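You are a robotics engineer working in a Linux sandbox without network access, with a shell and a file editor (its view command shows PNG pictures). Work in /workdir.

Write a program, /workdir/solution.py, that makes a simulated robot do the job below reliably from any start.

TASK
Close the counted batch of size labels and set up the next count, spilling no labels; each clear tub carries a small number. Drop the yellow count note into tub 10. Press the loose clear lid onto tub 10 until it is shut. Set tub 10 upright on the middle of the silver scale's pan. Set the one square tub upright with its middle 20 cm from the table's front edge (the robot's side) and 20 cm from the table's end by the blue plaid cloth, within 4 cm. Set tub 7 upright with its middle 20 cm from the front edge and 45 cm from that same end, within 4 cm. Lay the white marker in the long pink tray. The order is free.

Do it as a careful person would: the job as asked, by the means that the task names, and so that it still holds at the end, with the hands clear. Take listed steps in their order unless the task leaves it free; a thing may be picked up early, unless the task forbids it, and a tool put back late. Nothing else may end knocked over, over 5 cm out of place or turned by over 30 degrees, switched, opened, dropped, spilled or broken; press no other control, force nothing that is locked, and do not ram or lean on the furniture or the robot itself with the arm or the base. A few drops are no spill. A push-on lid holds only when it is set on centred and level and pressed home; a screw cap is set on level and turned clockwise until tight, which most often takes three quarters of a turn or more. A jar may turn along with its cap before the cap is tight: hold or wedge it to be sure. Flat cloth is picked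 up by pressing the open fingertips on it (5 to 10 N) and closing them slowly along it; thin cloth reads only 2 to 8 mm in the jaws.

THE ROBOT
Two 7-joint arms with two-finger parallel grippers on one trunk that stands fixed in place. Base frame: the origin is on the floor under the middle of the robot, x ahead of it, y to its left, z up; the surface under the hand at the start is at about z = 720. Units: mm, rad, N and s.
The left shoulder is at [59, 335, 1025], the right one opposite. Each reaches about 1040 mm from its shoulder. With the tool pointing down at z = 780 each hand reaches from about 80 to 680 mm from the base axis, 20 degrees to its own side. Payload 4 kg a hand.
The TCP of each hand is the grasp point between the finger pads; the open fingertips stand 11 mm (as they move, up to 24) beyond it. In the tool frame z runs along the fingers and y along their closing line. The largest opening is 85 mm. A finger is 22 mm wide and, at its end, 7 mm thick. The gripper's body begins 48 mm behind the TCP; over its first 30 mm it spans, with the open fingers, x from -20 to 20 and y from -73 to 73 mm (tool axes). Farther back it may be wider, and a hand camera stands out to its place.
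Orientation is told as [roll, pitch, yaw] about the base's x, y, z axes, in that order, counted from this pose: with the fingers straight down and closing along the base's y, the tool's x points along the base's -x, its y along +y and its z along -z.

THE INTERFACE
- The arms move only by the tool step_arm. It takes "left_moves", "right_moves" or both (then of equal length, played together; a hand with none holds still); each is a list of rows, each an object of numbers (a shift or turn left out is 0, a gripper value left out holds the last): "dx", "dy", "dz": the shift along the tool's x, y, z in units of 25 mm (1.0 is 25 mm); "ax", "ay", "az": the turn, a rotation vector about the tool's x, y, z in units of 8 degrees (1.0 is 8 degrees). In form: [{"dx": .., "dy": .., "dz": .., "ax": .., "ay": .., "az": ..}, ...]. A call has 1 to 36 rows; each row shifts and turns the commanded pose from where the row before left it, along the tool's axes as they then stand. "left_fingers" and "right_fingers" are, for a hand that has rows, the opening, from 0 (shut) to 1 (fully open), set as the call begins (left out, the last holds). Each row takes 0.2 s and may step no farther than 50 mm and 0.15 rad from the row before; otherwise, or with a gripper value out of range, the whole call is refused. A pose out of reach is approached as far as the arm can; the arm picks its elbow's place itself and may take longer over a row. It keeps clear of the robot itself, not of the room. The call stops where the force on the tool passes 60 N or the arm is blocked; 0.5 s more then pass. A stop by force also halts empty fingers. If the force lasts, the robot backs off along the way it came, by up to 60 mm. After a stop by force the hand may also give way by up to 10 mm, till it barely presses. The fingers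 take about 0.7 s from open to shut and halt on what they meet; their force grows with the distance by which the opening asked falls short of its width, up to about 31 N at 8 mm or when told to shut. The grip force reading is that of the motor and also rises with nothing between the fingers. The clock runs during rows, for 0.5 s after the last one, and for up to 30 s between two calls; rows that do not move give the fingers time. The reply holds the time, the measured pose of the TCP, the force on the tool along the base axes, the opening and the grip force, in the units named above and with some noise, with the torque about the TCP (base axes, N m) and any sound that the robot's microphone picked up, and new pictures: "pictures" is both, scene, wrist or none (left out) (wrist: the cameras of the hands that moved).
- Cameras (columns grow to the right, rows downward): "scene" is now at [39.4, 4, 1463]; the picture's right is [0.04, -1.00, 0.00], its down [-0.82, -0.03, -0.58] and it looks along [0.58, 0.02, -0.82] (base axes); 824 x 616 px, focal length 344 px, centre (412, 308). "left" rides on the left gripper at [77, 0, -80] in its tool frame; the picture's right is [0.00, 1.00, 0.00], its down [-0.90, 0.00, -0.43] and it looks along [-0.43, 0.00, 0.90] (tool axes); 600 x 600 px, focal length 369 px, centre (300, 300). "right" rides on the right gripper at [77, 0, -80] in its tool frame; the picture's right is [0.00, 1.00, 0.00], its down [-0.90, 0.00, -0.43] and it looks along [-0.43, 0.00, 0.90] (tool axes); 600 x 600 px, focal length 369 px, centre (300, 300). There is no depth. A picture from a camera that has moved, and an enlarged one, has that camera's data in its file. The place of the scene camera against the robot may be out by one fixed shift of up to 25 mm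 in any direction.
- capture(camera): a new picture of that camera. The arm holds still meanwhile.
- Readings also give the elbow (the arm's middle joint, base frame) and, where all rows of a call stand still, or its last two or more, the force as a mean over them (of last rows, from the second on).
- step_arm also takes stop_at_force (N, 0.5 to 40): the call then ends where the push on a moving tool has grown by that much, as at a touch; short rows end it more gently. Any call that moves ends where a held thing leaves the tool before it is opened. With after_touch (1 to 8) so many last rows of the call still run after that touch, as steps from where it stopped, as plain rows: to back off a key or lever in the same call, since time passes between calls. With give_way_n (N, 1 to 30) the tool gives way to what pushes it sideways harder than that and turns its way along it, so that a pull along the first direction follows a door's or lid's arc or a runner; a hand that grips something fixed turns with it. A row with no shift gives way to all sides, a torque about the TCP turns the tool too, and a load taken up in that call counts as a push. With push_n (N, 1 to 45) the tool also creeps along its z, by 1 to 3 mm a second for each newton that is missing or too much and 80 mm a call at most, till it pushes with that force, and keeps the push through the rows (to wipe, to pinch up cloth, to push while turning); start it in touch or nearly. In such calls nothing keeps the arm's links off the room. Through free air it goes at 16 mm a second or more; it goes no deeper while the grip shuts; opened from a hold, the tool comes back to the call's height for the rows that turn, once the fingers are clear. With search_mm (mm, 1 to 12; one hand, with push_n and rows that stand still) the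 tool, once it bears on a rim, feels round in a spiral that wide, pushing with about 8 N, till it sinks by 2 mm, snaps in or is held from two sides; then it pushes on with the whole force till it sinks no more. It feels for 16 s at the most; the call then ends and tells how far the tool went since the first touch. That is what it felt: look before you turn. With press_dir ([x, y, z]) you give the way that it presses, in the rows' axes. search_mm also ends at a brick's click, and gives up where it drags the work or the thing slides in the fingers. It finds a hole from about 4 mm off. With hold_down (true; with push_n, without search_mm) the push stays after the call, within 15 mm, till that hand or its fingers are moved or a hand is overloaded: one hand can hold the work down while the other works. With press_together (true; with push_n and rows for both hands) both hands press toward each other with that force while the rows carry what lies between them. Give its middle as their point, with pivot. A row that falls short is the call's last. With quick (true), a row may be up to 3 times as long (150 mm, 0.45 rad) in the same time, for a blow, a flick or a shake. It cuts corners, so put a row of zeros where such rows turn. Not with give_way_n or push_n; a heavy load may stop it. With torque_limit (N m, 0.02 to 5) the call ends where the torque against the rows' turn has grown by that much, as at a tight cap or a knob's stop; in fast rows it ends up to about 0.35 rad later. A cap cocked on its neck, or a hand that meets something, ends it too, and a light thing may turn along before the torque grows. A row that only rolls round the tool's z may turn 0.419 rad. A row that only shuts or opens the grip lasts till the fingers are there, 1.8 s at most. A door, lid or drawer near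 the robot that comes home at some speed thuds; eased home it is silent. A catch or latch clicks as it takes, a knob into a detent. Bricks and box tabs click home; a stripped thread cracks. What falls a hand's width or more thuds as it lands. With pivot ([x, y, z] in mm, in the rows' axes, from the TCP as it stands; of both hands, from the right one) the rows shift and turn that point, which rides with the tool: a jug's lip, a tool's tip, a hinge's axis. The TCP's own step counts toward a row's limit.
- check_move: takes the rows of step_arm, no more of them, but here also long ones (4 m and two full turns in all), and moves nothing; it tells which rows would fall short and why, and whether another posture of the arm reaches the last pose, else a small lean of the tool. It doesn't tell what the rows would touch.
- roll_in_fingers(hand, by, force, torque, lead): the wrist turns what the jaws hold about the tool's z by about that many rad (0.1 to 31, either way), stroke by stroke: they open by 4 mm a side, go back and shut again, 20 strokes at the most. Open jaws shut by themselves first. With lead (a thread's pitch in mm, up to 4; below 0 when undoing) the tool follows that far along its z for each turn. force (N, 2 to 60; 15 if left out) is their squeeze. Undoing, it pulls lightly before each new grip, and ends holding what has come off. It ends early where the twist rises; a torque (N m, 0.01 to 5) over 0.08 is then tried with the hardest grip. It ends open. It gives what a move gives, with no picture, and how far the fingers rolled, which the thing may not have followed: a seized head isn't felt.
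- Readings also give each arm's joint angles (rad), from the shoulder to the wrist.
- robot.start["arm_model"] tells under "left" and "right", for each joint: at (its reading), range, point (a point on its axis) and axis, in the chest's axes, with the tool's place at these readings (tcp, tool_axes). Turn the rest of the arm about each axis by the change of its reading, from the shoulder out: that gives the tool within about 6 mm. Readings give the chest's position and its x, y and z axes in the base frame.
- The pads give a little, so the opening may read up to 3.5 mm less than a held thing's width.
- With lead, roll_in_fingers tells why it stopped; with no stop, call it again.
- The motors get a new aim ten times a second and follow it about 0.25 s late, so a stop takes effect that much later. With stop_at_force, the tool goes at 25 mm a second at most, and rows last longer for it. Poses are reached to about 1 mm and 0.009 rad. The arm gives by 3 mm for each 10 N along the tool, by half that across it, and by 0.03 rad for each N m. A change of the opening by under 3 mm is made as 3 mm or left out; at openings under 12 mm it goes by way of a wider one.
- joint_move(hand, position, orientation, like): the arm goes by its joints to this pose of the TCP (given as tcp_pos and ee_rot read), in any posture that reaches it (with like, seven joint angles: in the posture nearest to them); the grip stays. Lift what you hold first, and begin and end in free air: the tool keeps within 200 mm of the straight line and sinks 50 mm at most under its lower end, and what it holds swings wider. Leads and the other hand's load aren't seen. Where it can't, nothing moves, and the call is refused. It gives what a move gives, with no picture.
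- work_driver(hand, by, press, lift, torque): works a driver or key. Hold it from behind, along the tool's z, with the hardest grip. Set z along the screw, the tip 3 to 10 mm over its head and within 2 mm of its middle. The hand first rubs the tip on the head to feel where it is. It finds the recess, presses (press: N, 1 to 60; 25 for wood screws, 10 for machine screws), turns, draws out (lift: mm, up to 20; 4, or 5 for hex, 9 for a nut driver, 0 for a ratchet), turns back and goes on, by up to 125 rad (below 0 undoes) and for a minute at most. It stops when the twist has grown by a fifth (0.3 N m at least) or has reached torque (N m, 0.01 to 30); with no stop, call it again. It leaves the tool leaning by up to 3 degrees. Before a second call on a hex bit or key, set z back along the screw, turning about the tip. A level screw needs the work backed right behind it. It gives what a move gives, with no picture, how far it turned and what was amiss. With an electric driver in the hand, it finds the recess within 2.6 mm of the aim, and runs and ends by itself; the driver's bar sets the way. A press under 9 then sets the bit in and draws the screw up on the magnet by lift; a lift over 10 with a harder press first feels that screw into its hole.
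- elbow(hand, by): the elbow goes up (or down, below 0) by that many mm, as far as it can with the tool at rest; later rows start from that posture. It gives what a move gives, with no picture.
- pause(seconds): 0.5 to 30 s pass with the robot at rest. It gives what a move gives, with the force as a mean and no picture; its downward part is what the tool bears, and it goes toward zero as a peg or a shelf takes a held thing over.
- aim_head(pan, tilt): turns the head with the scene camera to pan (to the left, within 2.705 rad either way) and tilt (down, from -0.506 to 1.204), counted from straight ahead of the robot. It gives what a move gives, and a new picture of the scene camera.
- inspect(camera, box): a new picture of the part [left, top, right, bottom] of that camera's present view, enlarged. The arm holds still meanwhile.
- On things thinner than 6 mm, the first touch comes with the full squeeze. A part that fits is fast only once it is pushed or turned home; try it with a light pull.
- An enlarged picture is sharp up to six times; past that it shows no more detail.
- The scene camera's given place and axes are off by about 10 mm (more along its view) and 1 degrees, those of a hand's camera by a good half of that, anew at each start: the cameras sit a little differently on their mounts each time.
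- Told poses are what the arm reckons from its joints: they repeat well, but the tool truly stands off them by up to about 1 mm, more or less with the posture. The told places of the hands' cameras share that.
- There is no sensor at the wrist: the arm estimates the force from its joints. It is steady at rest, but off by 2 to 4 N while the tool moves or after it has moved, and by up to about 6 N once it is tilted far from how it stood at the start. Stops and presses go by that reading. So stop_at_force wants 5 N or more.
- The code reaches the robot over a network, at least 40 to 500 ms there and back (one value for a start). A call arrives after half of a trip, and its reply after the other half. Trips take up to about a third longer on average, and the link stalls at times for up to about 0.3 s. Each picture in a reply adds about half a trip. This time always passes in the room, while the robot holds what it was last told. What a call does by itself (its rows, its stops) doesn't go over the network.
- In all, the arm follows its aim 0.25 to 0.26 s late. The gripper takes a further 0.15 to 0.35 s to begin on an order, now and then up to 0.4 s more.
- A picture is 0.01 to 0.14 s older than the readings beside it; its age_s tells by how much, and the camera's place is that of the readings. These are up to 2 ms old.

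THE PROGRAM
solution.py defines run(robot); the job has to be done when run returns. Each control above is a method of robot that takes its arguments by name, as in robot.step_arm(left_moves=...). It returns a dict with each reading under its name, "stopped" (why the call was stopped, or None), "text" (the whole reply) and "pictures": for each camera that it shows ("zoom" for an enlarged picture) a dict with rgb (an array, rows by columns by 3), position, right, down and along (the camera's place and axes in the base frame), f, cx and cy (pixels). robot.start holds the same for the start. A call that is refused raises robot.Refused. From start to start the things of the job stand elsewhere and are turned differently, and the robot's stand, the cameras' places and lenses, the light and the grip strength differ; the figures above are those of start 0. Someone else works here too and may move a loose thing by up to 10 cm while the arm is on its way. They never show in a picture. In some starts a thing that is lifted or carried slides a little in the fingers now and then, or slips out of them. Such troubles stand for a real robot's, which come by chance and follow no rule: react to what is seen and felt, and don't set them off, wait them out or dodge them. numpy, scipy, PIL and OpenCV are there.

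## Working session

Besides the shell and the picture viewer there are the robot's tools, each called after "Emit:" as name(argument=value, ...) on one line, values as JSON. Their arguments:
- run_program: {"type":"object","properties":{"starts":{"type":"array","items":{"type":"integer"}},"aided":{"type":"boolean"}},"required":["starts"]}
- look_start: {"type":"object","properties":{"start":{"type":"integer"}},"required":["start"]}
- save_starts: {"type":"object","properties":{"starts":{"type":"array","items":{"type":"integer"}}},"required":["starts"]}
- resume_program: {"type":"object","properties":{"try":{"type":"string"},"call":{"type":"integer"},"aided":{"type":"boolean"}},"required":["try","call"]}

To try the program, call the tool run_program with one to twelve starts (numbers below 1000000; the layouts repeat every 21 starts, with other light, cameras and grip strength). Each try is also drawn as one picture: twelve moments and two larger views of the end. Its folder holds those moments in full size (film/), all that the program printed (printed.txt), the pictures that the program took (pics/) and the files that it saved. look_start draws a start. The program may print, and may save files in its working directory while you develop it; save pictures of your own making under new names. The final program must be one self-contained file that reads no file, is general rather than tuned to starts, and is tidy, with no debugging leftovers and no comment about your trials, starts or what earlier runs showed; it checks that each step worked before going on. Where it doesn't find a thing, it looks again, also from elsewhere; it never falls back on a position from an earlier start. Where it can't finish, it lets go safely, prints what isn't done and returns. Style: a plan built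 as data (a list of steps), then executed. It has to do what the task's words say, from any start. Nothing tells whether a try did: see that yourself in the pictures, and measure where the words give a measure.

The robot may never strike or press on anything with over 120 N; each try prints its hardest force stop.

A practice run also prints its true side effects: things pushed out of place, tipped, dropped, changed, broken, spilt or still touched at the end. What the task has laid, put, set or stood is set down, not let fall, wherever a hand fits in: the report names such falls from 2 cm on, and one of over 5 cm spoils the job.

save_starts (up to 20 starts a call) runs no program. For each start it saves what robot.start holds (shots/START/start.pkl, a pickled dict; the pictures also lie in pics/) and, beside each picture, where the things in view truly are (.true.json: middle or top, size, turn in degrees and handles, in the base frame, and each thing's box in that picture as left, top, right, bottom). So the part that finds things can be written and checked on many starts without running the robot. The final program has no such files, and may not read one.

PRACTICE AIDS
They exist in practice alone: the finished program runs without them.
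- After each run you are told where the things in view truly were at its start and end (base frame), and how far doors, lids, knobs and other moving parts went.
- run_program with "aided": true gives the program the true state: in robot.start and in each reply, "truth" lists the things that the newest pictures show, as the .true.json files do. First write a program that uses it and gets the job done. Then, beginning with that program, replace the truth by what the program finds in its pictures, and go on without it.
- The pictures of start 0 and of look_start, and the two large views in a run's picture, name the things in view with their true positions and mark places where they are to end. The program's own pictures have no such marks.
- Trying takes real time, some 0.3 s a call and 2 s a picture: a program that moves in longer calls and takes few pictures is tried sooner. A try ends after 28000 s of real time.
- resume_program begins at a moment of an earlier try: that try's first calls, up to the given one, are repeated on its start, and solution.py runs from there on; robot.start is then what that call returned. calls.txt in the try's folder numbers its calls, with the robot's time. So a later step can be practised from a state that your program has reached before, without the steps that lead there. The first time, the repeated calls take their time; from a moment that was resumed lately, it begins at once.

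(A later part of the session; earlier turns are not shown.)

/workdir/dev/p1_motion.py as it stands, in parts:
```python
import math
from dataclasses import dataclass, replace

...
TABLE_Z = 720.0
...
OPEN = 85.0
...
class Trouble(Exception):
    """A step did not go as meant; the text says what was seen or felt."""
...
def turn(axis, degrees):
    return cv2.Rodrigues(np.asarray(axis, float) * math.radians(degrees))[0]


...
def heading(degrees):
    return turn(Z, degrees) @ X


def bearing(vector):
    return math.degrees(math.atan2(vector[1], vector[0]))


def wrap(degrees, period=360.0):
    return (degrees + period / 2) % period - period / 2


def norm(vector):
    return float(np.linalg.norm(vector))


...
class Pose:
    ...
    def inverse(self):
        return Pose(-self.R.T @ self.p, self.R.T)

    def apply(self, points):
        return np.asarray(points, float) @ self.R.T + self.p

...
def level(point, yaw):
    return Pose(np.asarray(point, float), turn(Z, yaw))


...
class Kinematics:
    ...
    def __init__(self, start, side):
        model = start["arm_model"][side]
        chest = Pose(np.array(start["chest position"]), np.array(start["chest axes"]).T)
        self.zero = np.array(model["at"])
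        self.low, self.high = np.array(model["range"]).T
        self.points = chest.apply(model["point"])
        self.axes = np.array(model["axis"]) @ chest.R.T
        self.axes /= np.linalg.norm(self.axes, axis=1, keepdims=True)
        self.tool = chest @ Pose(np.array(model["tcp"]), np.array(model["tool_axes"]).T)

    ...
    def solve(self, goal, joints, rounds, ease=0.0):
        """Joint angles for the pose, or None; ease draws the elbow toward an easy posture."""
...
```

View /workdir/my/a.png

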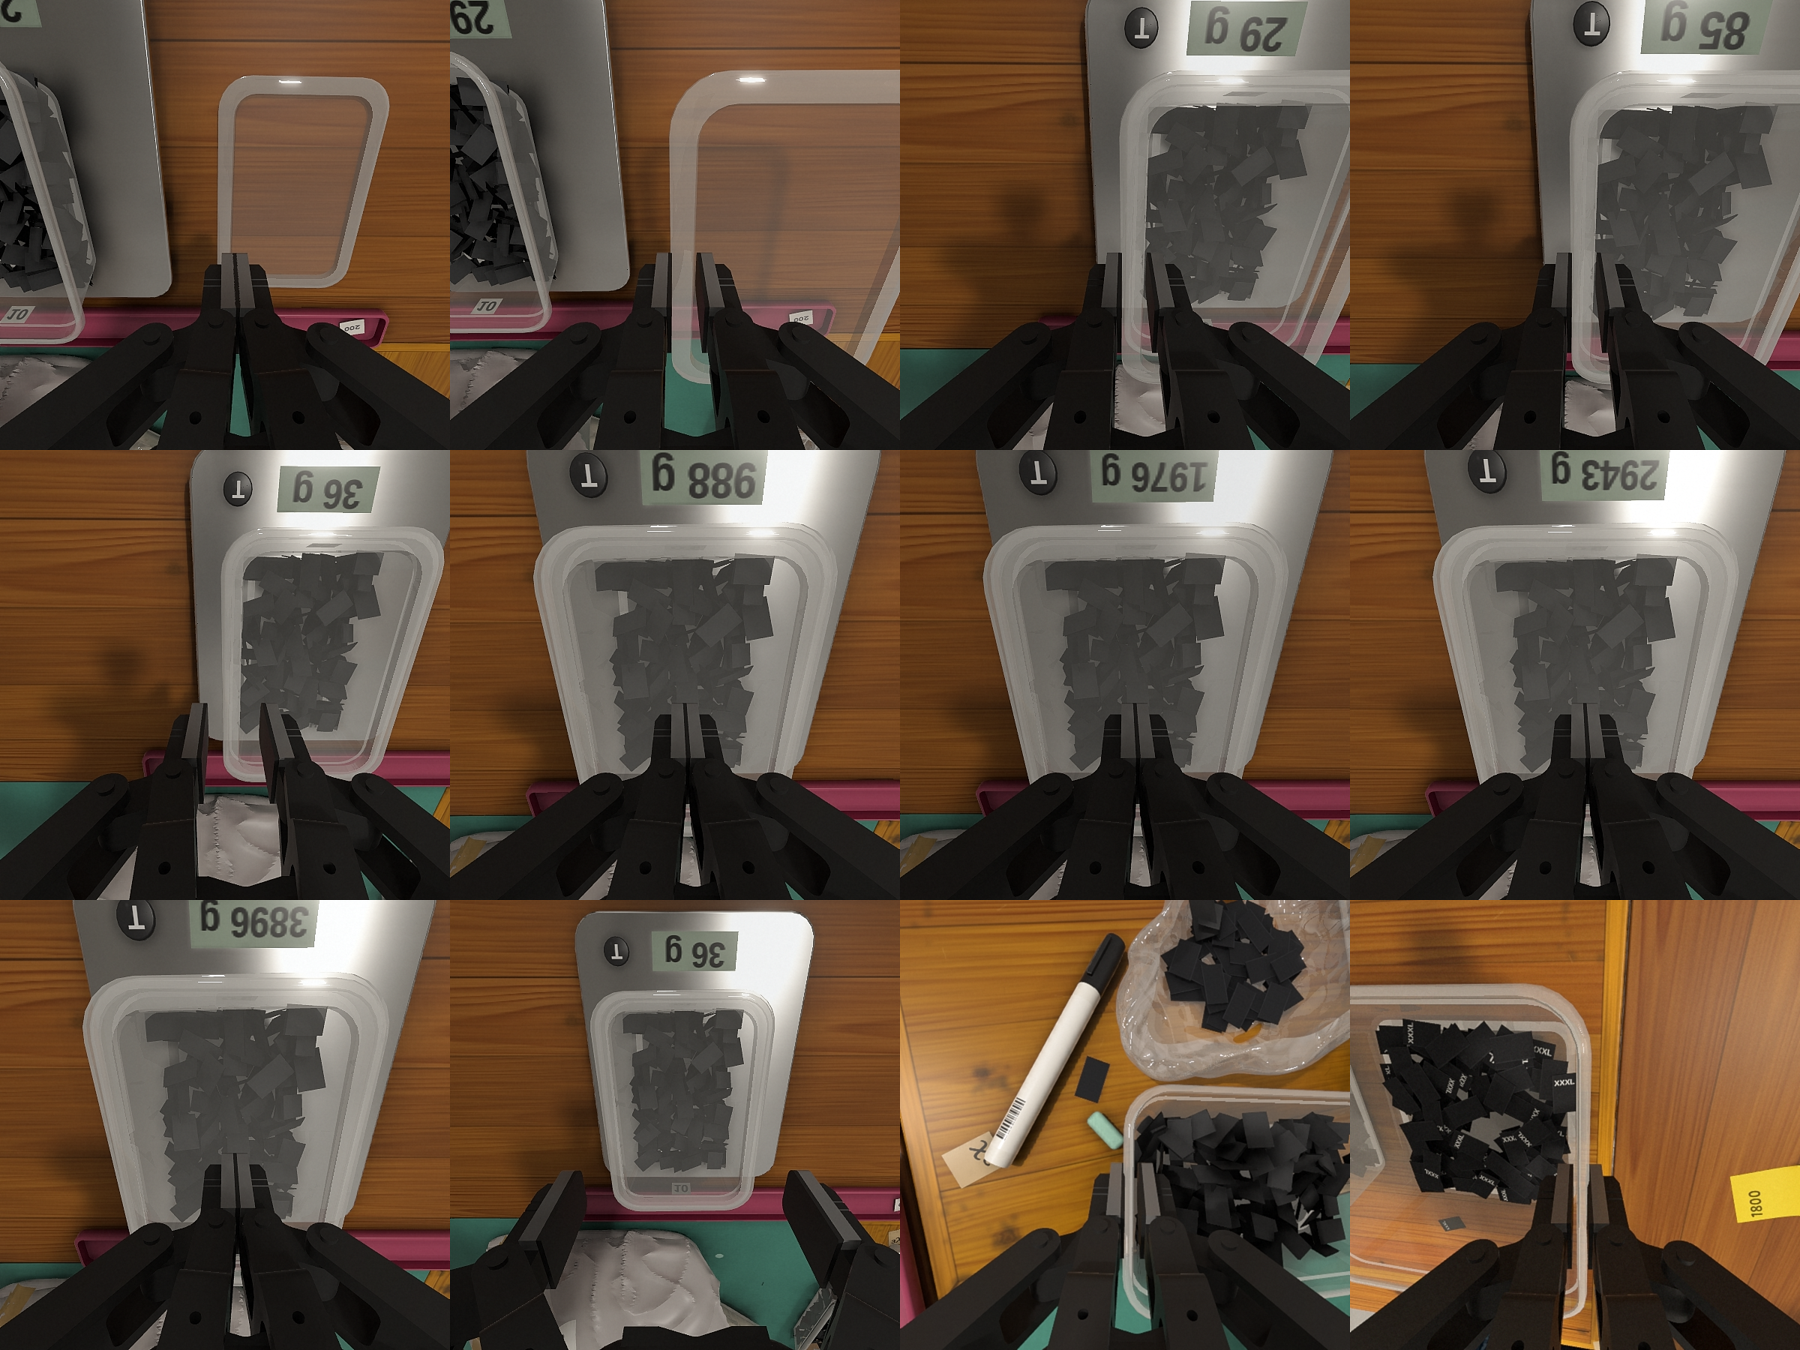

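```bash
cd /workdir; cat > dev/p2_vision.py <<'EOF'


# ---------------------------------------------------------------- pictures

def pale(r, g, b):
    return np.log(np.minimum(np.minimum(r, g), b) + 15)


def bright(r, g, b):
    return np.log((r + g + b) / 3 + 10)


def yellow(r, g, b):
    return 2.0 * (np.minimum(r, g) - b) / (np.maximum(r, g) + 15)


def pink(r, g, b):
    return 2.0 * (r + b - 2 * g) / (r + g + b + 30)


def green(r, g, b):
    return (g - r) / (g + r + 20)


def grey(r, g, b):
    return (np.minimum(np.minimum(r, g), b) + 3) / (np.maximum(np.maximum(r, g), b) + 3)


def wooden(r, g, b):
    return (r - b) / (r + 25)


def gripper_parts(opening):
    """Corner points, in the tool frame, of convex parts that enclose the fingers."""
    half = opening / 2
    tip = math.sqrt(57.5 ** 2 - (half - 5.5) ** 2) - 33
    finger = [(11, half, tip), (11, half + 8, tip), (11, half, tip - 38), (11, half + 17, tip - 38)]
    links = [(18, half, tip - 38), (18, half + 28, tip - 38), (20, 0, -55), (20, 70, -55)]
    return [np.array([(sx * x, sy * y, z) for x, y, z in part for sx in (-1, 1)])
            for part in (finger, links) for sy in (-1, 1)]


class View:
    """A picture with its camera's place, corrected by the mount, and the fingers left out."""

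    def __init__(self, picture, mount=None, tool=None, opening=OPEN):
        self.rgb = picture["rgb"].astype(np.float32)
        self.focal = picture["f"]
        self.centre = np.array([picture["cx"], picture["cy"]]) - 0.5
        axes = np.array([picture["right"], picture["down"], picture["along"]], float).T
        self.camera = Pose(np.array(picture["position"], float), axes)
        if mount is not None:
            self.camera = self.camera @ mount
        self.hidden = np.zeros(self.rgb.shape[:2], np.uint8)
        for part in gripper_parts(opening) if tool is not None else ():
            hull = cv2.convexHull(self.pixels(tool.apply(part)).astype(np.int32))
            cv2.fillConvexPoly(self.hidden, hull, 1)
        self.hidden = cv2.dilate(self.hidden, np.ones((9, 9), np.uint8))
        self.cues = {}

    def pixels(self, points):
        local = self.camera.inverse().apply(points)
        return self.centre + self.focal * local[..., :2] / np.maximum(local[..., 2:], 1.0)

    def rays(self, pixels):
        """Unit directions in the camera's frame."""
        rays = np.c_[(pixels - self.centre) / self.focal, np.ones(len(pixels))]
        return rays / np.linalg.norm(rays, axis=1, keepdims=True)

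    def sample(self, cue, points):
        """The cue at a table of points; NaN where they are not in sight."""
        if cue not in self.cues:
            self.cues[cue] = np.where(self.hidden, np.nan, cue(*cv2.split(self.rgb)))
        pixels = np.clip(self.pixels(points), -9, 9999).astype(np.float32)
        return cv2.remap(self.cues[cue].astype(np.float32), pixels, None, cv2.INTER_LINEAR,
                         borderValue=float("nan"))

    def grain(self, points):
        """Millimetres to a pixel at these points."""
        return np.linalg.norm(points - self.camera.p, axis=-1) / self.focal


def grid(xs, ys, z=0.0):
    return np.stack(np.broadcast_arrays(xs[:, None], ys[None, :], z), axis=-1)


def patch(views, cue, pose, xs, ys):
    """The median of a cue over a patch of a thing; NaN if it is not in sight."""
    points = pose.apply(grid(np.linspace(*xs, 9), np.linspace(*ys, 7)))
    values = np.concatenate([view.sample(cue, points).ravel() for view in views])
    values = values[np.isfinite(values)]
    return float(np.median(values)) if len(values) > 10 else math.nan


def landmarks(view, middle):
    """Rays to small marks on the table, and their descriptions as seen from above."""
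    span = np.arange(-330, 330, 0.8)
    points = grid(middle[0] + span, middle[1] + span, TABLE_Z)
    plan = view.sample(bright, points)
    known = cv2.erode(np.isfinite(plan).astype(np.uint8), np.ones((15, 15), np.uint8))
    plan = np.nan_to_num(plan, nan=4.5)
    plan = np.clip(128 + 300 * (plan - cv2.GaussianBlur(plan, (0, 0), 10)), 0, 255)
    sift = cv2.SIFT_create(3000, 3, 0.01, 12, 1.6, True)
    marks, descriptions = sift.detectAndCompute(plan.astype(np.uint8), known)
    places = points[0, 0] + 0.8 * np.array([(mark.pt[1], mark.pt[0], 0) for mark in marks])
    return view.rays(view.pixels(places)), descriptions


def crossing(camera_a, rays_a, camera_b, rays_b):
    """For pairs of rays: how far they pass each other, how high, and the sine of their angle."""
    a, b = rays_a @ camera_a.R.T, rays_b @ camera_b.R.T
    across, base = np.cross(a, b), camera_b.p - camera_a.p
    sine = np.linalg.norm(across, axis=1) + 1e-9
    along = np.sum(np.cross(base, b) * across, axis=1) / sine ** 2
    return across @ base / sine, camera_a.p[2] + along * a[:, 2] - TABLE_Z, sine


def find_mount(views, middle):
    """How a hand camera sits against its told place, from marks that several views share."""
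    pairs = []
    for (a, (rays_a, marks_a)), (b, (rays_b, marks_b)) in combinations(
            [(view.camera, landmarks(view, middle)) for view in views], 2):
        matches = np.array([(best.queryIdx, best.trainIdx) for best, second
                            in cv2.BFMatcher().knnMatch(marks_a, marks_b, k=2)
                            if best.distance < 0.8 * second.distance], int).reshape(-1, 2)
        rays_a, rays_b = rays_a[matches[:, 0]], rays_b[matches[:, 1]]
        miss, height, sine = crossing(a, rays_a, b, rays_b)
        likely = (abs(miss) < 35) & (abs(height - 20) * sine < 45) & (sine > 0.08)
        pairs.append((a, rays_a[likely], b, rays_b[likely]))

    def mount(x):
        return Pose(x[:3], cv2.Rodrigues(np.radians(x[3:]))[0])

    def errors(x):
        met = [crossing(a @ mount(x), rays_a, b @ mount(x), rays_b)
               for a, rays_a, b, rays_b in pairs]
        return np.concatenate([miss for miss, _, _ in met] + [h * s for _, h, s in met])

    x, limit = np.zeros(6), np.array([30, 30, 35, 3, 3, 3.0])
    for scale in (6, 2, 0.7):
        x = least_squares(errors, x, loss="cauchy", f_scale=scale, bounds=(-limit, limit),
                          x_scale=limit).x
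    if np.sum(np.all(abs(errors(x).reshape(2, -1)) < 1.2, axis=0)) < 40:
        raise Trouble("the hand camera's pictures do not agree with each other")
    return mount(x)


# ---------------------------------------------------------------- finding outlines

@dataclass(frozen=True)
class Shape:
    """A thing as its outline from above: a rounded rectangle, long along its own x."""
    name: str
    length: float
    width: float
    corner: float
    height: float           # of the outline over what the thing stands on
    cue: object             # what is higher inside the outline than outside
    band: float = 0.0       # the width of the rim, if only that shows
    number: str = ""

    def outline(self):
        """Points along the outline and their outward normals."""
        points, normals = [], []
        for side in range(4):
            out, along = heading(90 * side), heading(90 * side + 90)
            size = np.array([self.length, self.width])[[side % 2, 1 - side % 2]]
            deep, wide = size / 2 - self.corner
            count = max(2, min(20, round(wide / 2.5)))
            for part in (np.arange(count) + 0.5) / count * 2 - 1:
                points.append((deep + self.corner) * out + part * wide * along)
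                normals.append(out)
            for angle in (22.5, 45, 67.5) if self.corner > 10 else ():
                normals.append(heading(90 * side + angle))
                points.append(deep * out + wide * along + self.corner * normals[-1])
        return np.array(points), np.array(normals)

    def distance(self, pose, points):
        """How far points lie outside the thing's body."""
        local = pose.inverse().apply(points)
        beyond = abs(local[..., :2]) - np.array([self.length, self.width]) / 2 + self.corner
        beside = np.linalg.norm(np.maximum(beyond, 0), axis=-1) - self.corner
        return np.maximum(beside, local[..., 2])


def contrast(shape, sample):
    """How strongly the outline shows, from 0 to 1; sample(mm) gives the cue that far outside it."""
    inside = sample(-(shape.band / 2 or 3.5))
    step = inside - sample(3.0)
    if shape.band:
        step = np.minimum(step, inside - sample(-shape.band - 2.0) + 0.1)
    return np.tanh(np.maximum(step, -0.05) / 0.4)


def search(shape, views, middle, reach, yaws=(-90, 90), count=4):
    """The likeliest level places of the outline within reach (x, y) of the middle."""
    cell, bins = 2.0, 24
    points, normals = shape.outline()
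    radius = np.linalg.norm(points, axis=1).max()
    border = int(radius / cell) + 2
    inner = (np.broadcast_to(reach, 2) / cell).astype(int)
    places = grid(*(middle[k] + cell * np.arange(-inner[k] - border, inner[k] + border + 1)
                    for k in range(2)), middle[2])
    shows = np.zeros((bins,) + places.shape[:2], np.float32)
    weights = np.zeros_like(shows)
    for view in views:
        plan = view.sample(shape.cue, places)
        weight = (view.grain(places) ** -3).astype(np.float32)
        for k in range(bins):
            out = heading(k * 360 / bins) / cell
            value = contrast(shape, lambda mm: cv2.warpAffine(
                plan, np.array([[1, 0, -mm * out[1]], [0, 1, -mm * out[0]]]), plan.shape[::-1]))
            shows[k] += weight * np.nan_to_num(value)
            weights[k] += weight * np.isfinite(value)
    shows = np.where(weights > 0, shows / (weights + 1e-9), np.float32(0.15))
    best = np.full(2 * inner + 1, -1.0, np.float32)
    best_yaw = np.zeros_like(best)
    for yaw in np.arange(*yaws, min(8.0, math.degrees(4.0 / radius))):
        total = np.zeros_like(best)
        corners = np.rint(points @ turn(Z, yaw).T / cell).astype(int) + border
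        for (i, j, _), normal in zip(corners, normals):
            k = round((bearing(normal) + yaw) * bins / 360) % bins
            total += shows[k, i:i + best.shape[0], j:j + best.shape[1]]
        best_yaw[total > best] = yaw
        best = np.maximum(best, total)
    found = []
    for _ in range(count):
        i, j = np.unravel_index(best.argmax(), best.shape)
        if best[i, j] > 0:
            found.append(level(places[i + border, j + border], best_yaw[i, j]))
        best[max(i - 12, 0):i + 13, max(j - 12, 0):j + 13] = 0
    return found


FLAT, RAISED, LOOSE = [0, 1, 5], [0, 1, 2, 5], [0, 1, 2, 3, 4, 5]     # what a fit may change


def edge_offsets(shape, view, pose, slack):
    """For each point of the outline: how far outside it the edge shows, and how clearly."""
    points, normals = shape.outline()
    span = max(1, round(view.grain(pose.p) / 0.2))
    offsets = 0.2 * np.arange(-round(slack / 0.2) - 2 * span, round(slack / 0.2) + 2 * span + 1)
    across = points[:, None] + offsets[:, None] * normals[:, None]
    profile = np.mean([view.sample(shape.cue, pose.apply(across + mm * np.cross(Z, normals)[:, None]))
                       for mm in (-1.5, 0, 1.5)], axis=0)
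    profile = cv2.blur(np.nan_to_num(profile), (span | 1, 1)) + 0 * profile.sum(axis=1, keepdims=True)
    steps = (profile[:, :-2 * span] - profile[:, 2 * span:])[:, span:-span]
    offsets = offsets[2 * span:-2 * span]
    picks = np.nan_to_num(steps * (1 - 0.3 * (offsets / slack) ** 2)).argmax(axis=1)
    return offsets[picks], steps[np.arange(len(picks)), picks]


def fit(shape, views, pose, free=FLAT, slacks=(4.0, 2.5, 1.6, 1.6)):
    """The pose drawn onto the edges in the pictures."""
    points, normals = shape.outline()
    for slack in slacks:
        rows, offsets, weights = [], [], []
        for view in views:
            offset, step = edge_offsets(shape, view, pose, slack)
            ray = points - pose.inverse().apply(view.camera.p)
            sense = normals - np.outer(np.sum(normals * ray, axis=1) / ray[:, 2], Z)
            rows.append(np.c_[sense, np.cross(points, sense) / 100][:, free])
            offsets.append(offset)
            weights.append(np.clip(np.nan_to_num(step) / 0.25, 0, 1) / view.grain(pose.p) ** 2)
        rows, offsets, weights = (np.concatenate(part) for part in (rows, offsets, weights))
        change, trust = np.zeros(6), weights
        for _ in range(8):
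            normal = (rows.T * trust) @ rows + 0.05 * np.eye(len(free))
            change[free] = np.linalg.solve(normal, (rows.T * trust) @ offsets)
            trust = weights / (1 + ((rows @ change[free] - offsets) / (0.3 * slack)) ** 2) ** 2
        pose = pose @ Pose(change[:3], cv2.Rodrigues(change[3:] / 100)[0])
    return pose


def support(shape, views, pose):
    """The share of the outline in sight that has its edge in place, and the share in sight."""
    hits, weights = [], []
    for view in views:
        offset, step = edge_offsets(shape, view, pose, 3.0)
        grain = view.grain(pose.p)
        hits.append((abs(offset) < 0.7 + grain) & (np.nan_to_num(step) > 0.07))
        weights.append(np.isfinite(step) / grain ** 3)
    hits, weights = np.array(hits), np.array(weights)
    seen = weights.sum(axis=0) > 0
    if not seen.any():
        return 0.0, 0.0
    shares = (hits * weights).sum(axis=0)[seen] / weights.sum(axis=0)[seen]
    return float(shares.mean()), float(seen.mean())


NOTE = Shape("the note", 45, 45, 0, 1, yellow)
LID = Shape("the lid", 161, 109, 19, 6, pale, band=10)
TUB_10 = Shape("tub 10", 159, 107, 19, 58, pale, band=4.5, number="10")
TUB_7 = Shape("tub 7", 158, 105, 19, 44, pale, band=4.5, number="7")
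SQUARE_TUB = Shape("the square tub", 159, 159, 19, 72, pale, band=4.5)
SCALE = Shape("the scale", 220, 170, 15, 18, grey)
TRAY = Shape("the tray", 420, 43, 7, 11, pink)
MARKER = Shape("the marker", 100, 14, 0, 7, pale)
EOF
sed -i 's/^from dataclasses import dataclass, replace/from dataclasses import dataclass, replace\nfrom itertools import combinations, product/' dev/p1_motion.py
cat > dev/lib.py <<'EOF'
import pickle,time,sys,glob,os
from PIL import Image
for _f in sorted(glob.glob('/workdir/dev/p[0-9]_*.py')): exec(compile(open(_f).read(),_f,'exec'))
np.set_printoptions(precision=2,suppress=True,linewidth=200)
def draw(view,shape,pose,im=None,col=(0,255,0)):
    im=view.rgb.astype('u1').copy() if im is None else im
    for p in view.pixels(pose.apply(shape.outline()[0])): cv2.circle(im,(int(p[0]*16),int(p[1]*16)),16,col,-1,cv2.LINE_AA,4)
    return im
def save(ims,cols=3,name='a',size=None):
    if size: ims=[cv2.resize(m,(size,int(size*m.shape[0]/m.shape[1])),interpolation=cv2.INTER_AREA) for m in ims]
    h=max(m.shape[0] for m in ims);w=max(m.shape[1] for m in ims);cols=min(cols,len(ims))
    W=np.zeros((h*((len(ims)+cols-1)//cols),w*cols,3),'u1')
    for i,m in enumerate(ims): W[i//cols*h:i//cols*h+m.shape[0],i%cols*w:i%cols*w+m.shape[1]]=m if m.ndim==3 else m[...,None]
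    Image.fromarray(W).save(f'/workdir/my/{name}.png')
TN={'the note':'count note','the lid':'tub lid','tub 10':'number 10 tub','tub 7':'number 7 tub','the square tub':'square number 8 tub','the scale':'kitchen scale','the tray':'long pink tray','the marker':'marker pen'}
EOF
cat > dev/v1.py <<'EOF'
exec(open('dev/lib.py').read())
M=pickle.load(open('dev/mounts.pkl','rb'))
def mnt(x): return Pose(np.array(x[:3]),cv2.Rodrigues(np.radians(x[3:6]))[0])
for st in (8,3,17,4,11,0):
    log=pickle.load(open(f'runs/012_start{st}/log.pkl','rb'))
    tr={t['name']:t for l in log for t in l[5]}
    V=[View(l[2],mnt(M[st,l[1]]),Pose(l[3],l[4])) for l in log]
    S=[V[i] for i in (0,1,4,6,7,8,11,14)]
    print('start',st)
    for sh in (NOTE,LID,TUB_10,TUB_7,SQUARE_TUB,SCALE,TRAY,MARKER):
        t=time.time(); c=search(sh,S,(640,0,720+sh.height),(380,560),count=3); t1=time.time()-t
        T=tr.get(TN[sh.name]); out=''
        for p in c:
            q=fit(sh,S,p); s=support(sh,S,q)
            d=q.p[:2]-T['centre'][:2] if T else q.p[:2]
            out+=f" | {d[0]:6.1f} {d[1]:6.1f} {wrap(q.yaw-90-((T or {}).get('yaw') or 0),180):5.1f} s{s[0]:.2f} v{s[1]:.2f}"
        print(f'  {sh.name:15s}{t1:4.1f}s',out)
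EOF
python3 dev/v1.py
```

```text
start 8
  the note        0.8s  |    0.6   -0.8 -70.4 s0.76 v1.00 |  135.4 -351.3  -0.1 s0.49 v1.00 |  199.5 -351.5  89.7 s0.40 v1.00
  the lid         1.4s  |   -0.3   -0.4   0.0 s0.95 v1.00 |   28.8   -0.4   0.0 s0.61 v1.00 |  -25.4  -26.4 -90.0 s0.43 v1.00
  tub 10          1.3s  |   -0.2   -1.0   1.0 s0.80 v1.00 |  -35.6   -7.1   0.5 s0.41 v1.00 |  338.9  184.4  81.0 s0.69 v1.00
  tub 7           1.2s  |   -5.1    0.2   0.2 s0.72 v1.00 | -388.2  100.4  20.6 s0.54 v1.00 |   26.0   -5.8   0.4 s0.56 v1.00
  the square tub  1.3s  |   -3.5    0.5 -89.8 s0.81 v1.00 |   80.4   -0.1  -1.1 s0.58 v1.00 |  -41.5    0.2 -89.7 s0.49 v1.00
  the scale       1.5s  |    0.4    0.7   0.1 s0.88 v1.00 |   25.3   26.4 -90.0 s0.54 v1.00 |  -24.2   26.4  89.9 s0.51 v1.00
  the tray        1.7s  |   -1.5    5.2 -89.8 s0.63 v0.94 |   -1.2  -41.3 -89.7 s0.53 v0.98 |   -1.6   29.5 -89.7 s0.47 v1.00
  the marker      0.7s  |   -4.1   -8.1  -0.4 s0.44 v1.00 | -217.0 -177.2 -50.2 s0.52 v1.00 | -254.3 -175.7 -53.2 s0.46 v1.00
start 3
  the note        0.6s  |    1.4   -0.7 -70.6 s0.75 v1.00 |  132.8 -351.3  -0.1 s0.43 v1.00 |   89.1 -733.5  89.6 s0.47 v1.00
  the lid         1.2s  |    0.7   -0.4   0.1 s0.98 v1.00 |   28.6   -0.3   0.1 s0.61 v1.00 |  -27.9   -0.4   0.1 s0.42 v1.00
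  tub 10          1.3s  |    0.2   -0.1  -0.2 s0.73 v0.93 |  300.2  156.7 -83.8 s0.59 v1.00 |   30.5   -3.7   2.6 s0.44 v0.97
  tub 7           1.2s  |   -1.8   -0.3   0.3 s0.89 v1.00 | -401.3  133.9   3.4 s0.55 v0.96 |   33.7   -7.1   0.1 s0.59 v1.00
  the square tub  1.4s  |   -1.2   -0.2 -89.9 s0.94 v1.00 |   24.0   -0.2 -89.9 s0.50 v1.00 |  -33.3   -0.3 -89.9 s0.45 v1.00
  the scale       1.5s  |    0.7    0.2   0.1 s0.93 v1.00 |   25.9   26.5 -90.0 s0.59 v1.00 |  -24.8   26.0 -89.5 s0.54 v1.00
  the tray        1.6s  |    0.5   -0.1 -89.8 s0.55 v1.00 |    0.5  -41.7 -89.8 s0.52 v1.00 |    0.4   33.2 -89.8 s0.43 v1.00
  the marker      0.7s  |   -6.0   -7.3  -0.6 s0.65 v1.00 | -217.2 -175.7 -53.0 s0.47 v1.00 |   14.8   18.5  -1.8 s0.56 v1.00
start 17
  the note        0.6s  |    2.8   -0.0 -70.7 s0.72 v1.00 |   89.0 -733.1  89.9 s0.47 v1.00 |  132.4 -351.1   0.4 s0.45 v1.00
  the lid         1.2s  |   -0.5   -0.4   0.1 s0.94 v1.00 |   27.5   -0.4   0.1 s0.61 v1.00 |  -27.7   -0.5   0.1 s0.43 v1.00
  tub 10          1.2s  |    0.4    1.0  -0.1 s0.77 v1.00 |  239.5  160.4   5.9 s0.64 v1.00 |  286.5  160.3   4.3 s0.65 v1.00
  tub 7           1.3s  |   -2.0   -0.1   0.5 s0.90 v1.00 | -337.0  126.8 -83.8 s0.58 v1.00 |   31.2   -6.3   0.1 s0.60 v1.00
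  the square tub  1.4s  |    0.3   -0.1 -89.8 s0.90 v1.00 | -235.2 -172.4  -3.2 s0.57 v1.00 |  -27.2   -0.1  89.9 s0.62 v1.00
  the scale       1.5s  |   -0.2   -0.0   0.2 s0.87 v1.00 |   24.7   26.2 -89.9 s0.58 v1.00 |  -25.0   26.1 -89.9 s0.54 v1.00
  the tray        1.5s  |   -1.1   -0.0 -89.9 s0.47 v1.00 |   -1.0  -41.2 -89.9 s0.45 v1.00 |   -1.1   31.9 -89.9 s0.39 v1.00
  the marker      0.7s  |   -6.6   -8.3  -0.4 s0.71 v1.00 |   13.6   17.6  -1.2 s0.69 v1.00 | -217.6 -175.5 -53.0 s0.48 v1.00
start 4
  the note        0.5s  |   -0.8   -1.3 -70.5 s0.79 v1.00 |   87.9 -735.5  87.7 s0.71 v0.67 |  134.1 -351.6   0.2 s0.44 v1.00
  the lid         1.3s  |    0.6   -0.0  -0.1 s1.00 v1.00 |   28.4   -0.0   0.0 s0.62 v1.00 |  -25.0  -26.0 -90.0 s0.45 v1.00
  tub 10          1.2s  |    0.2   -1.6   0.4 s0.94 v1.00 |  165.7  153.4  88.6 s0.66 v0.99 |  430.1  -95.8  -0.9 s0.54 v1.00
  tub 7           1.2s  |   -1.3   -0.7  -0.3 s0.87 v1.00 | -265.4  136.7  12.4 s0.56 v1.00 |   84.5  290.9 -78.8 s0.82 v0.92
  the square tub  1.4s  |   -2.8   -0.2  -0.0 s0.84 v0.89 |  -45.6   -0.2  89.8 s0.55 v0.97 | -194.6  389.7 -89.8 s0.43 v0.75
  the scale       1.4s  |   -0.1    0.9   0.1 s0.89 v1.00 |  -24.7  -24.2 -89.9 s0.56 v0.72 |   24.5  -24.3  89.9 s0.51 v0.82
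  the tray        1.8s  |   -3.1   -0.1  89.8 s0.83 v0.96 |   -3.2  -40.1  89.8 s0.80 v0.87 |   -0.7   29.1 -89.2 s0.57 v0.96
  the marker      0.8s  |   -8.0  -10.1  -0.1 s0.40 v1.00 | -208.4 -175.5 -52.2 s0.72 v1.00 | -260.6 -175.3 -53.9 s0.73 v1.00
start 11
  the note        0.7s  |   -0.9   -0.5 -70.4 s0.76 v1.00 |  132.8 -350.5   0.1 s0.44 v1.00 |  198.5 -350.7  89.6 s0.42 v1.00
  the lid         1.4s  |   -0.5   -0.0   0.1 s1.00 v1.00 |   27.3    0.0   0.1 s0.61 v1.00 |  -26.2  -26.1 -89.7 s0.43 v1.00
  tub 10          1.4s  |   -0.6   -0.0  -1.0 s0.92 v1.00 |   33.5  -12.3  89.8 s0.37 v1.00 |  248.0  150.2 -28.1 s0.64 v1.00
  tub 7           1.5s  |   -0.8   -0.0   0.3 s0.88 v1.00 | -347.2  142.7 -51.4 s0.60 v1.00 |   36.5   -7.1   0.0 s0.56 v1.00
  the square tub  1.4s  |   -2.4    0.2   0.4 s0.97 v1.00 |  -42.6    0.0 -89.9 s0.58 v1.00 |   21.6    0.3 -89.5 s0.52 v1.00
  the scale       1.6s  |   -0.8    0.8   0.1 s0.92 v1.00 |   24.6   30.1  90.0 s0.34 v1.00 |  -25.9   26.2 -90.0 s0.43 v1.00
  the tray        1.7s  |   -0.9    0.3 -89.7 s0.72 v1.00 |   -0.7  -40.5 -89.6 s0.52 v1.00 |   -1.0   30.5 -89.8 s0.47 v0.98
  the marker      0.8s  |   -9.0   -9.3  -0.4 s0.60 v1.00 | -325.5  493.1 -52.9 s0.87 v1.00 | -289.0  493.8 -51.1 s0.67 v1.00
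start 0
  the note        0.7s  |    1.9   -0.3 -70.5 s0.73 v1.00 |  200.6 -349.9  89.8 s0.40 v1.00 |  224.7 -267.8  53.1 s0.30 v1.00
  the lid         1.4s  |    1.2    1.0  -0.0 s0.96 v1.00 |   22.1    1.0  -0.0 s0.61 v1.00 |  -23.4  -25.1 -89.7 s0.45 v1.00
  tub 10          1.3s  |    0.8    0.7   0.1 s0.94 v1.00 |   22.8    0.5  -0.4 s0.57 v1.00 |  189.1  170.0 -89.9 s0.61 v1.00
  tub 7           1.4s  |    0.8    0.7   0.1 s0.96 v1.00 | -284.3  124.2  11.2 s0.62 v1.00 |   35.5   -5.9   0.1 s0.59 v1.00
  the square tub  1.5s  |   -1.4    1.1 -89.9 s0.92 v1.00 |   25.4    1.1 -90.0 s0.53 v1.00 |  -31.8    1.0  89.9 s0.56 v1.00
  the scale       1.5s  |    1.3    1.5   0.1 s0.89 v1.00 |   26.2   27.3  90.0 s0.45 v1.00 |  -23.5   27.2 -90.0 s0.42 v1.00
  the tray        1.7s  |   -0.6    1.5  89.4 s0.74 v1.00 |   -1.4   46.4  89.2 s0.65 v1.00 |    0.6  -29.4  89.1 s0.71 v0.87
  the marker      0.8s  |   -6.1   -8.4  -0.7 s0.76 v1.00 | -283.4  492.1 -52.3 s0.50 v1.00 | -337.8  493.9 -51.4 s0.67 v1.00
```

```bash
cd /workdir; cat dev/e3.py; cat dev/e5.py; grep -n "stopped\|heard" runs/010_start10/printed.txt | cut -c1-260 | head; grep -rn "left the tool" runs/009_start10/*.txt | cut -c1-400
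```

```text
def run(robot):
    r=Rob(robot); h='left'
    r.go(h,[480,260,900],ori(100),fingers=0)
    R=ori(199)
    c=np.array([490,260,720.]); off=np.array([0,-8,0.])
    r.go(h,c+rot(Z,19)@off+[0,0,35],R,fingers=0)
    o=r.go(h,c+rot(Z,19)@off+[0,0,15],R,stop_at_force=6,step=5)
    p,_=r.pose(h)
    e=np.array([380,494,p[2]])+off
    o=r.go(h,e,ori(180),step=15,push_n=4)
    r.go(h,e+[0,0,60],ori(180))
    show(r,h,'count note')
    th=62
    R=rot(X,-th)@ori(180); u=R[:,2]; print(u)
    T=np.array([380,503,722.])-24.2*u
    r.go(h,T-40*u+[0,0,50],R,fingers=30/85)
    r.go(h,T-40*u,R)
    r.go(h,T,R,step=10,stop_at_force=8)
    show(r,h,'count note')
    r.grip(h,0)
    show(r,h,'count note'); r.cap('scene')
    r.go(h,T+[0,0,15],R,step=10)
    r.go(h,T+[0,-100,80],R,step=20)
    show(r,h,'count note')
    r.go(h,[420,200,850],ori(180),step=20)
    show(r,h,'count note')
    r.go(h,[390,32,850],ori(100),step=20)
    r.go(h,[390,32,800],ori(100),step=20)
    show(r,h,'count note')
    r.grip(h,25,3)
    show(r,h,'count note')
    r.go(h,[390,32,880],ori(100),step=20,fingers=1)
    show(r,h,'count note','number 10 tub')
def run(robot):
    r=Rob(robot); h='right'
    g=np.array([448,-124-50.5,720+24.3+2])
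    r.go(h,g+[0,0,10],ori(-1),fingers=26/85)
    r.go(h,g+[0,0,-8],ori(-1),step=5,stop_at_force=6)
    p,_=r.pose(h)
    r.go(h,p+[0,0,0.7],ori(-1))
    r.grip(h,0)
    r.go(h,p+[0,0,100],ori(0),step=20)
    o=robot.capture(camera=h); t=truth(o,'tub lid')[0]; print(t)
    p,_=r.pose(h)
    rel=np.array(t['centre'])-p
    e=np.array([436,-310,796+3+12])-rel
    r.go(h,[e[0],e[1],p[2]],ori(0),step=20)
    r.go(h,e,ori(0),step=10)
    show(r,h,'tub lid','number 10 tub')
    r.go(h,e-[0,0,20],ori(0),step=3,stop_at_force=5)
    show(r,h,'tub lid','number 10 tub')
    r.grip(h,24,2)
    p,_=r.pose(h)
    r.go(h,p+[0,0,40],step=10)
    show(r,h,'tub lid','number 10 tub')
    r.go(h,[436,-310,840],ori(0),fingers=0)
    r.go(h,[436,-310,805],ori(0),step=5,stop_at_force=6)
    for f in (10,20,30,40):
        o=r.step(h,[{}]*5,push_n=f); print(f,o[h+'_tcp_pos'],o[h+'_force'],extra(o))
        show(r,h,'tub lid')
    r.go(h,[436,-310,900],ori(0),fingers=1)
    show(r,h,'tub lid','number 10 tub')
2:right go [ 448.  -174.5  738.3] err [-0.4  0.7  6.7] rot [ 0.17 -0.    0.2 ] F [-0.4, -1.6, 3.0] w 25.9 0.1 q [-0.09  0.88 -0.7   1.94  0.92  0.68  1.92] stopped in row 4 (right hand): the force on the tool changed by as muc 
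11:right go [ 436.6 -358.7  813.2] err [0.7 0.2 5.2] rot [0.11 0.17 0.29] F [0.0, -2.2, 2.8] w 11.9 25.1 q [-0.69  0.72 -0.9   2.02  0.8   0.8   2.45] stopped in row 7 (right hand): the force on the tool changed by as muc 
19:right go [ 436. -310.  805.] err [-0.2 -0.1 12.9] rot [ 0.11  0.17 -0.17] F [-0.4, -1.5, 2.3] w 0.0 15.3 q [-0.55  0.71 -0.89  2.03  0.79  0.79  2.32] stopped in row 7 (right hand): the force on the tool changed by as muc 
24:30 [437.6, -309.7, 816.0] [-3.5, -2.7, 30.1] ['heard: snap']
runs/009_start10/printed.txt:25:right go [ 450.  -169.1  844.5] err [ -0.4   0.4 -12. ] rot [ 0.   -0.11  0.11] F [-0.9, -1.4, -2.1] w 0.0 19.8 q [-0.17  0.74 -0.87  1.87  0.74  0.89  2.07] stopped in row 4 (right hand): the held thing left the tool; the comma 
```

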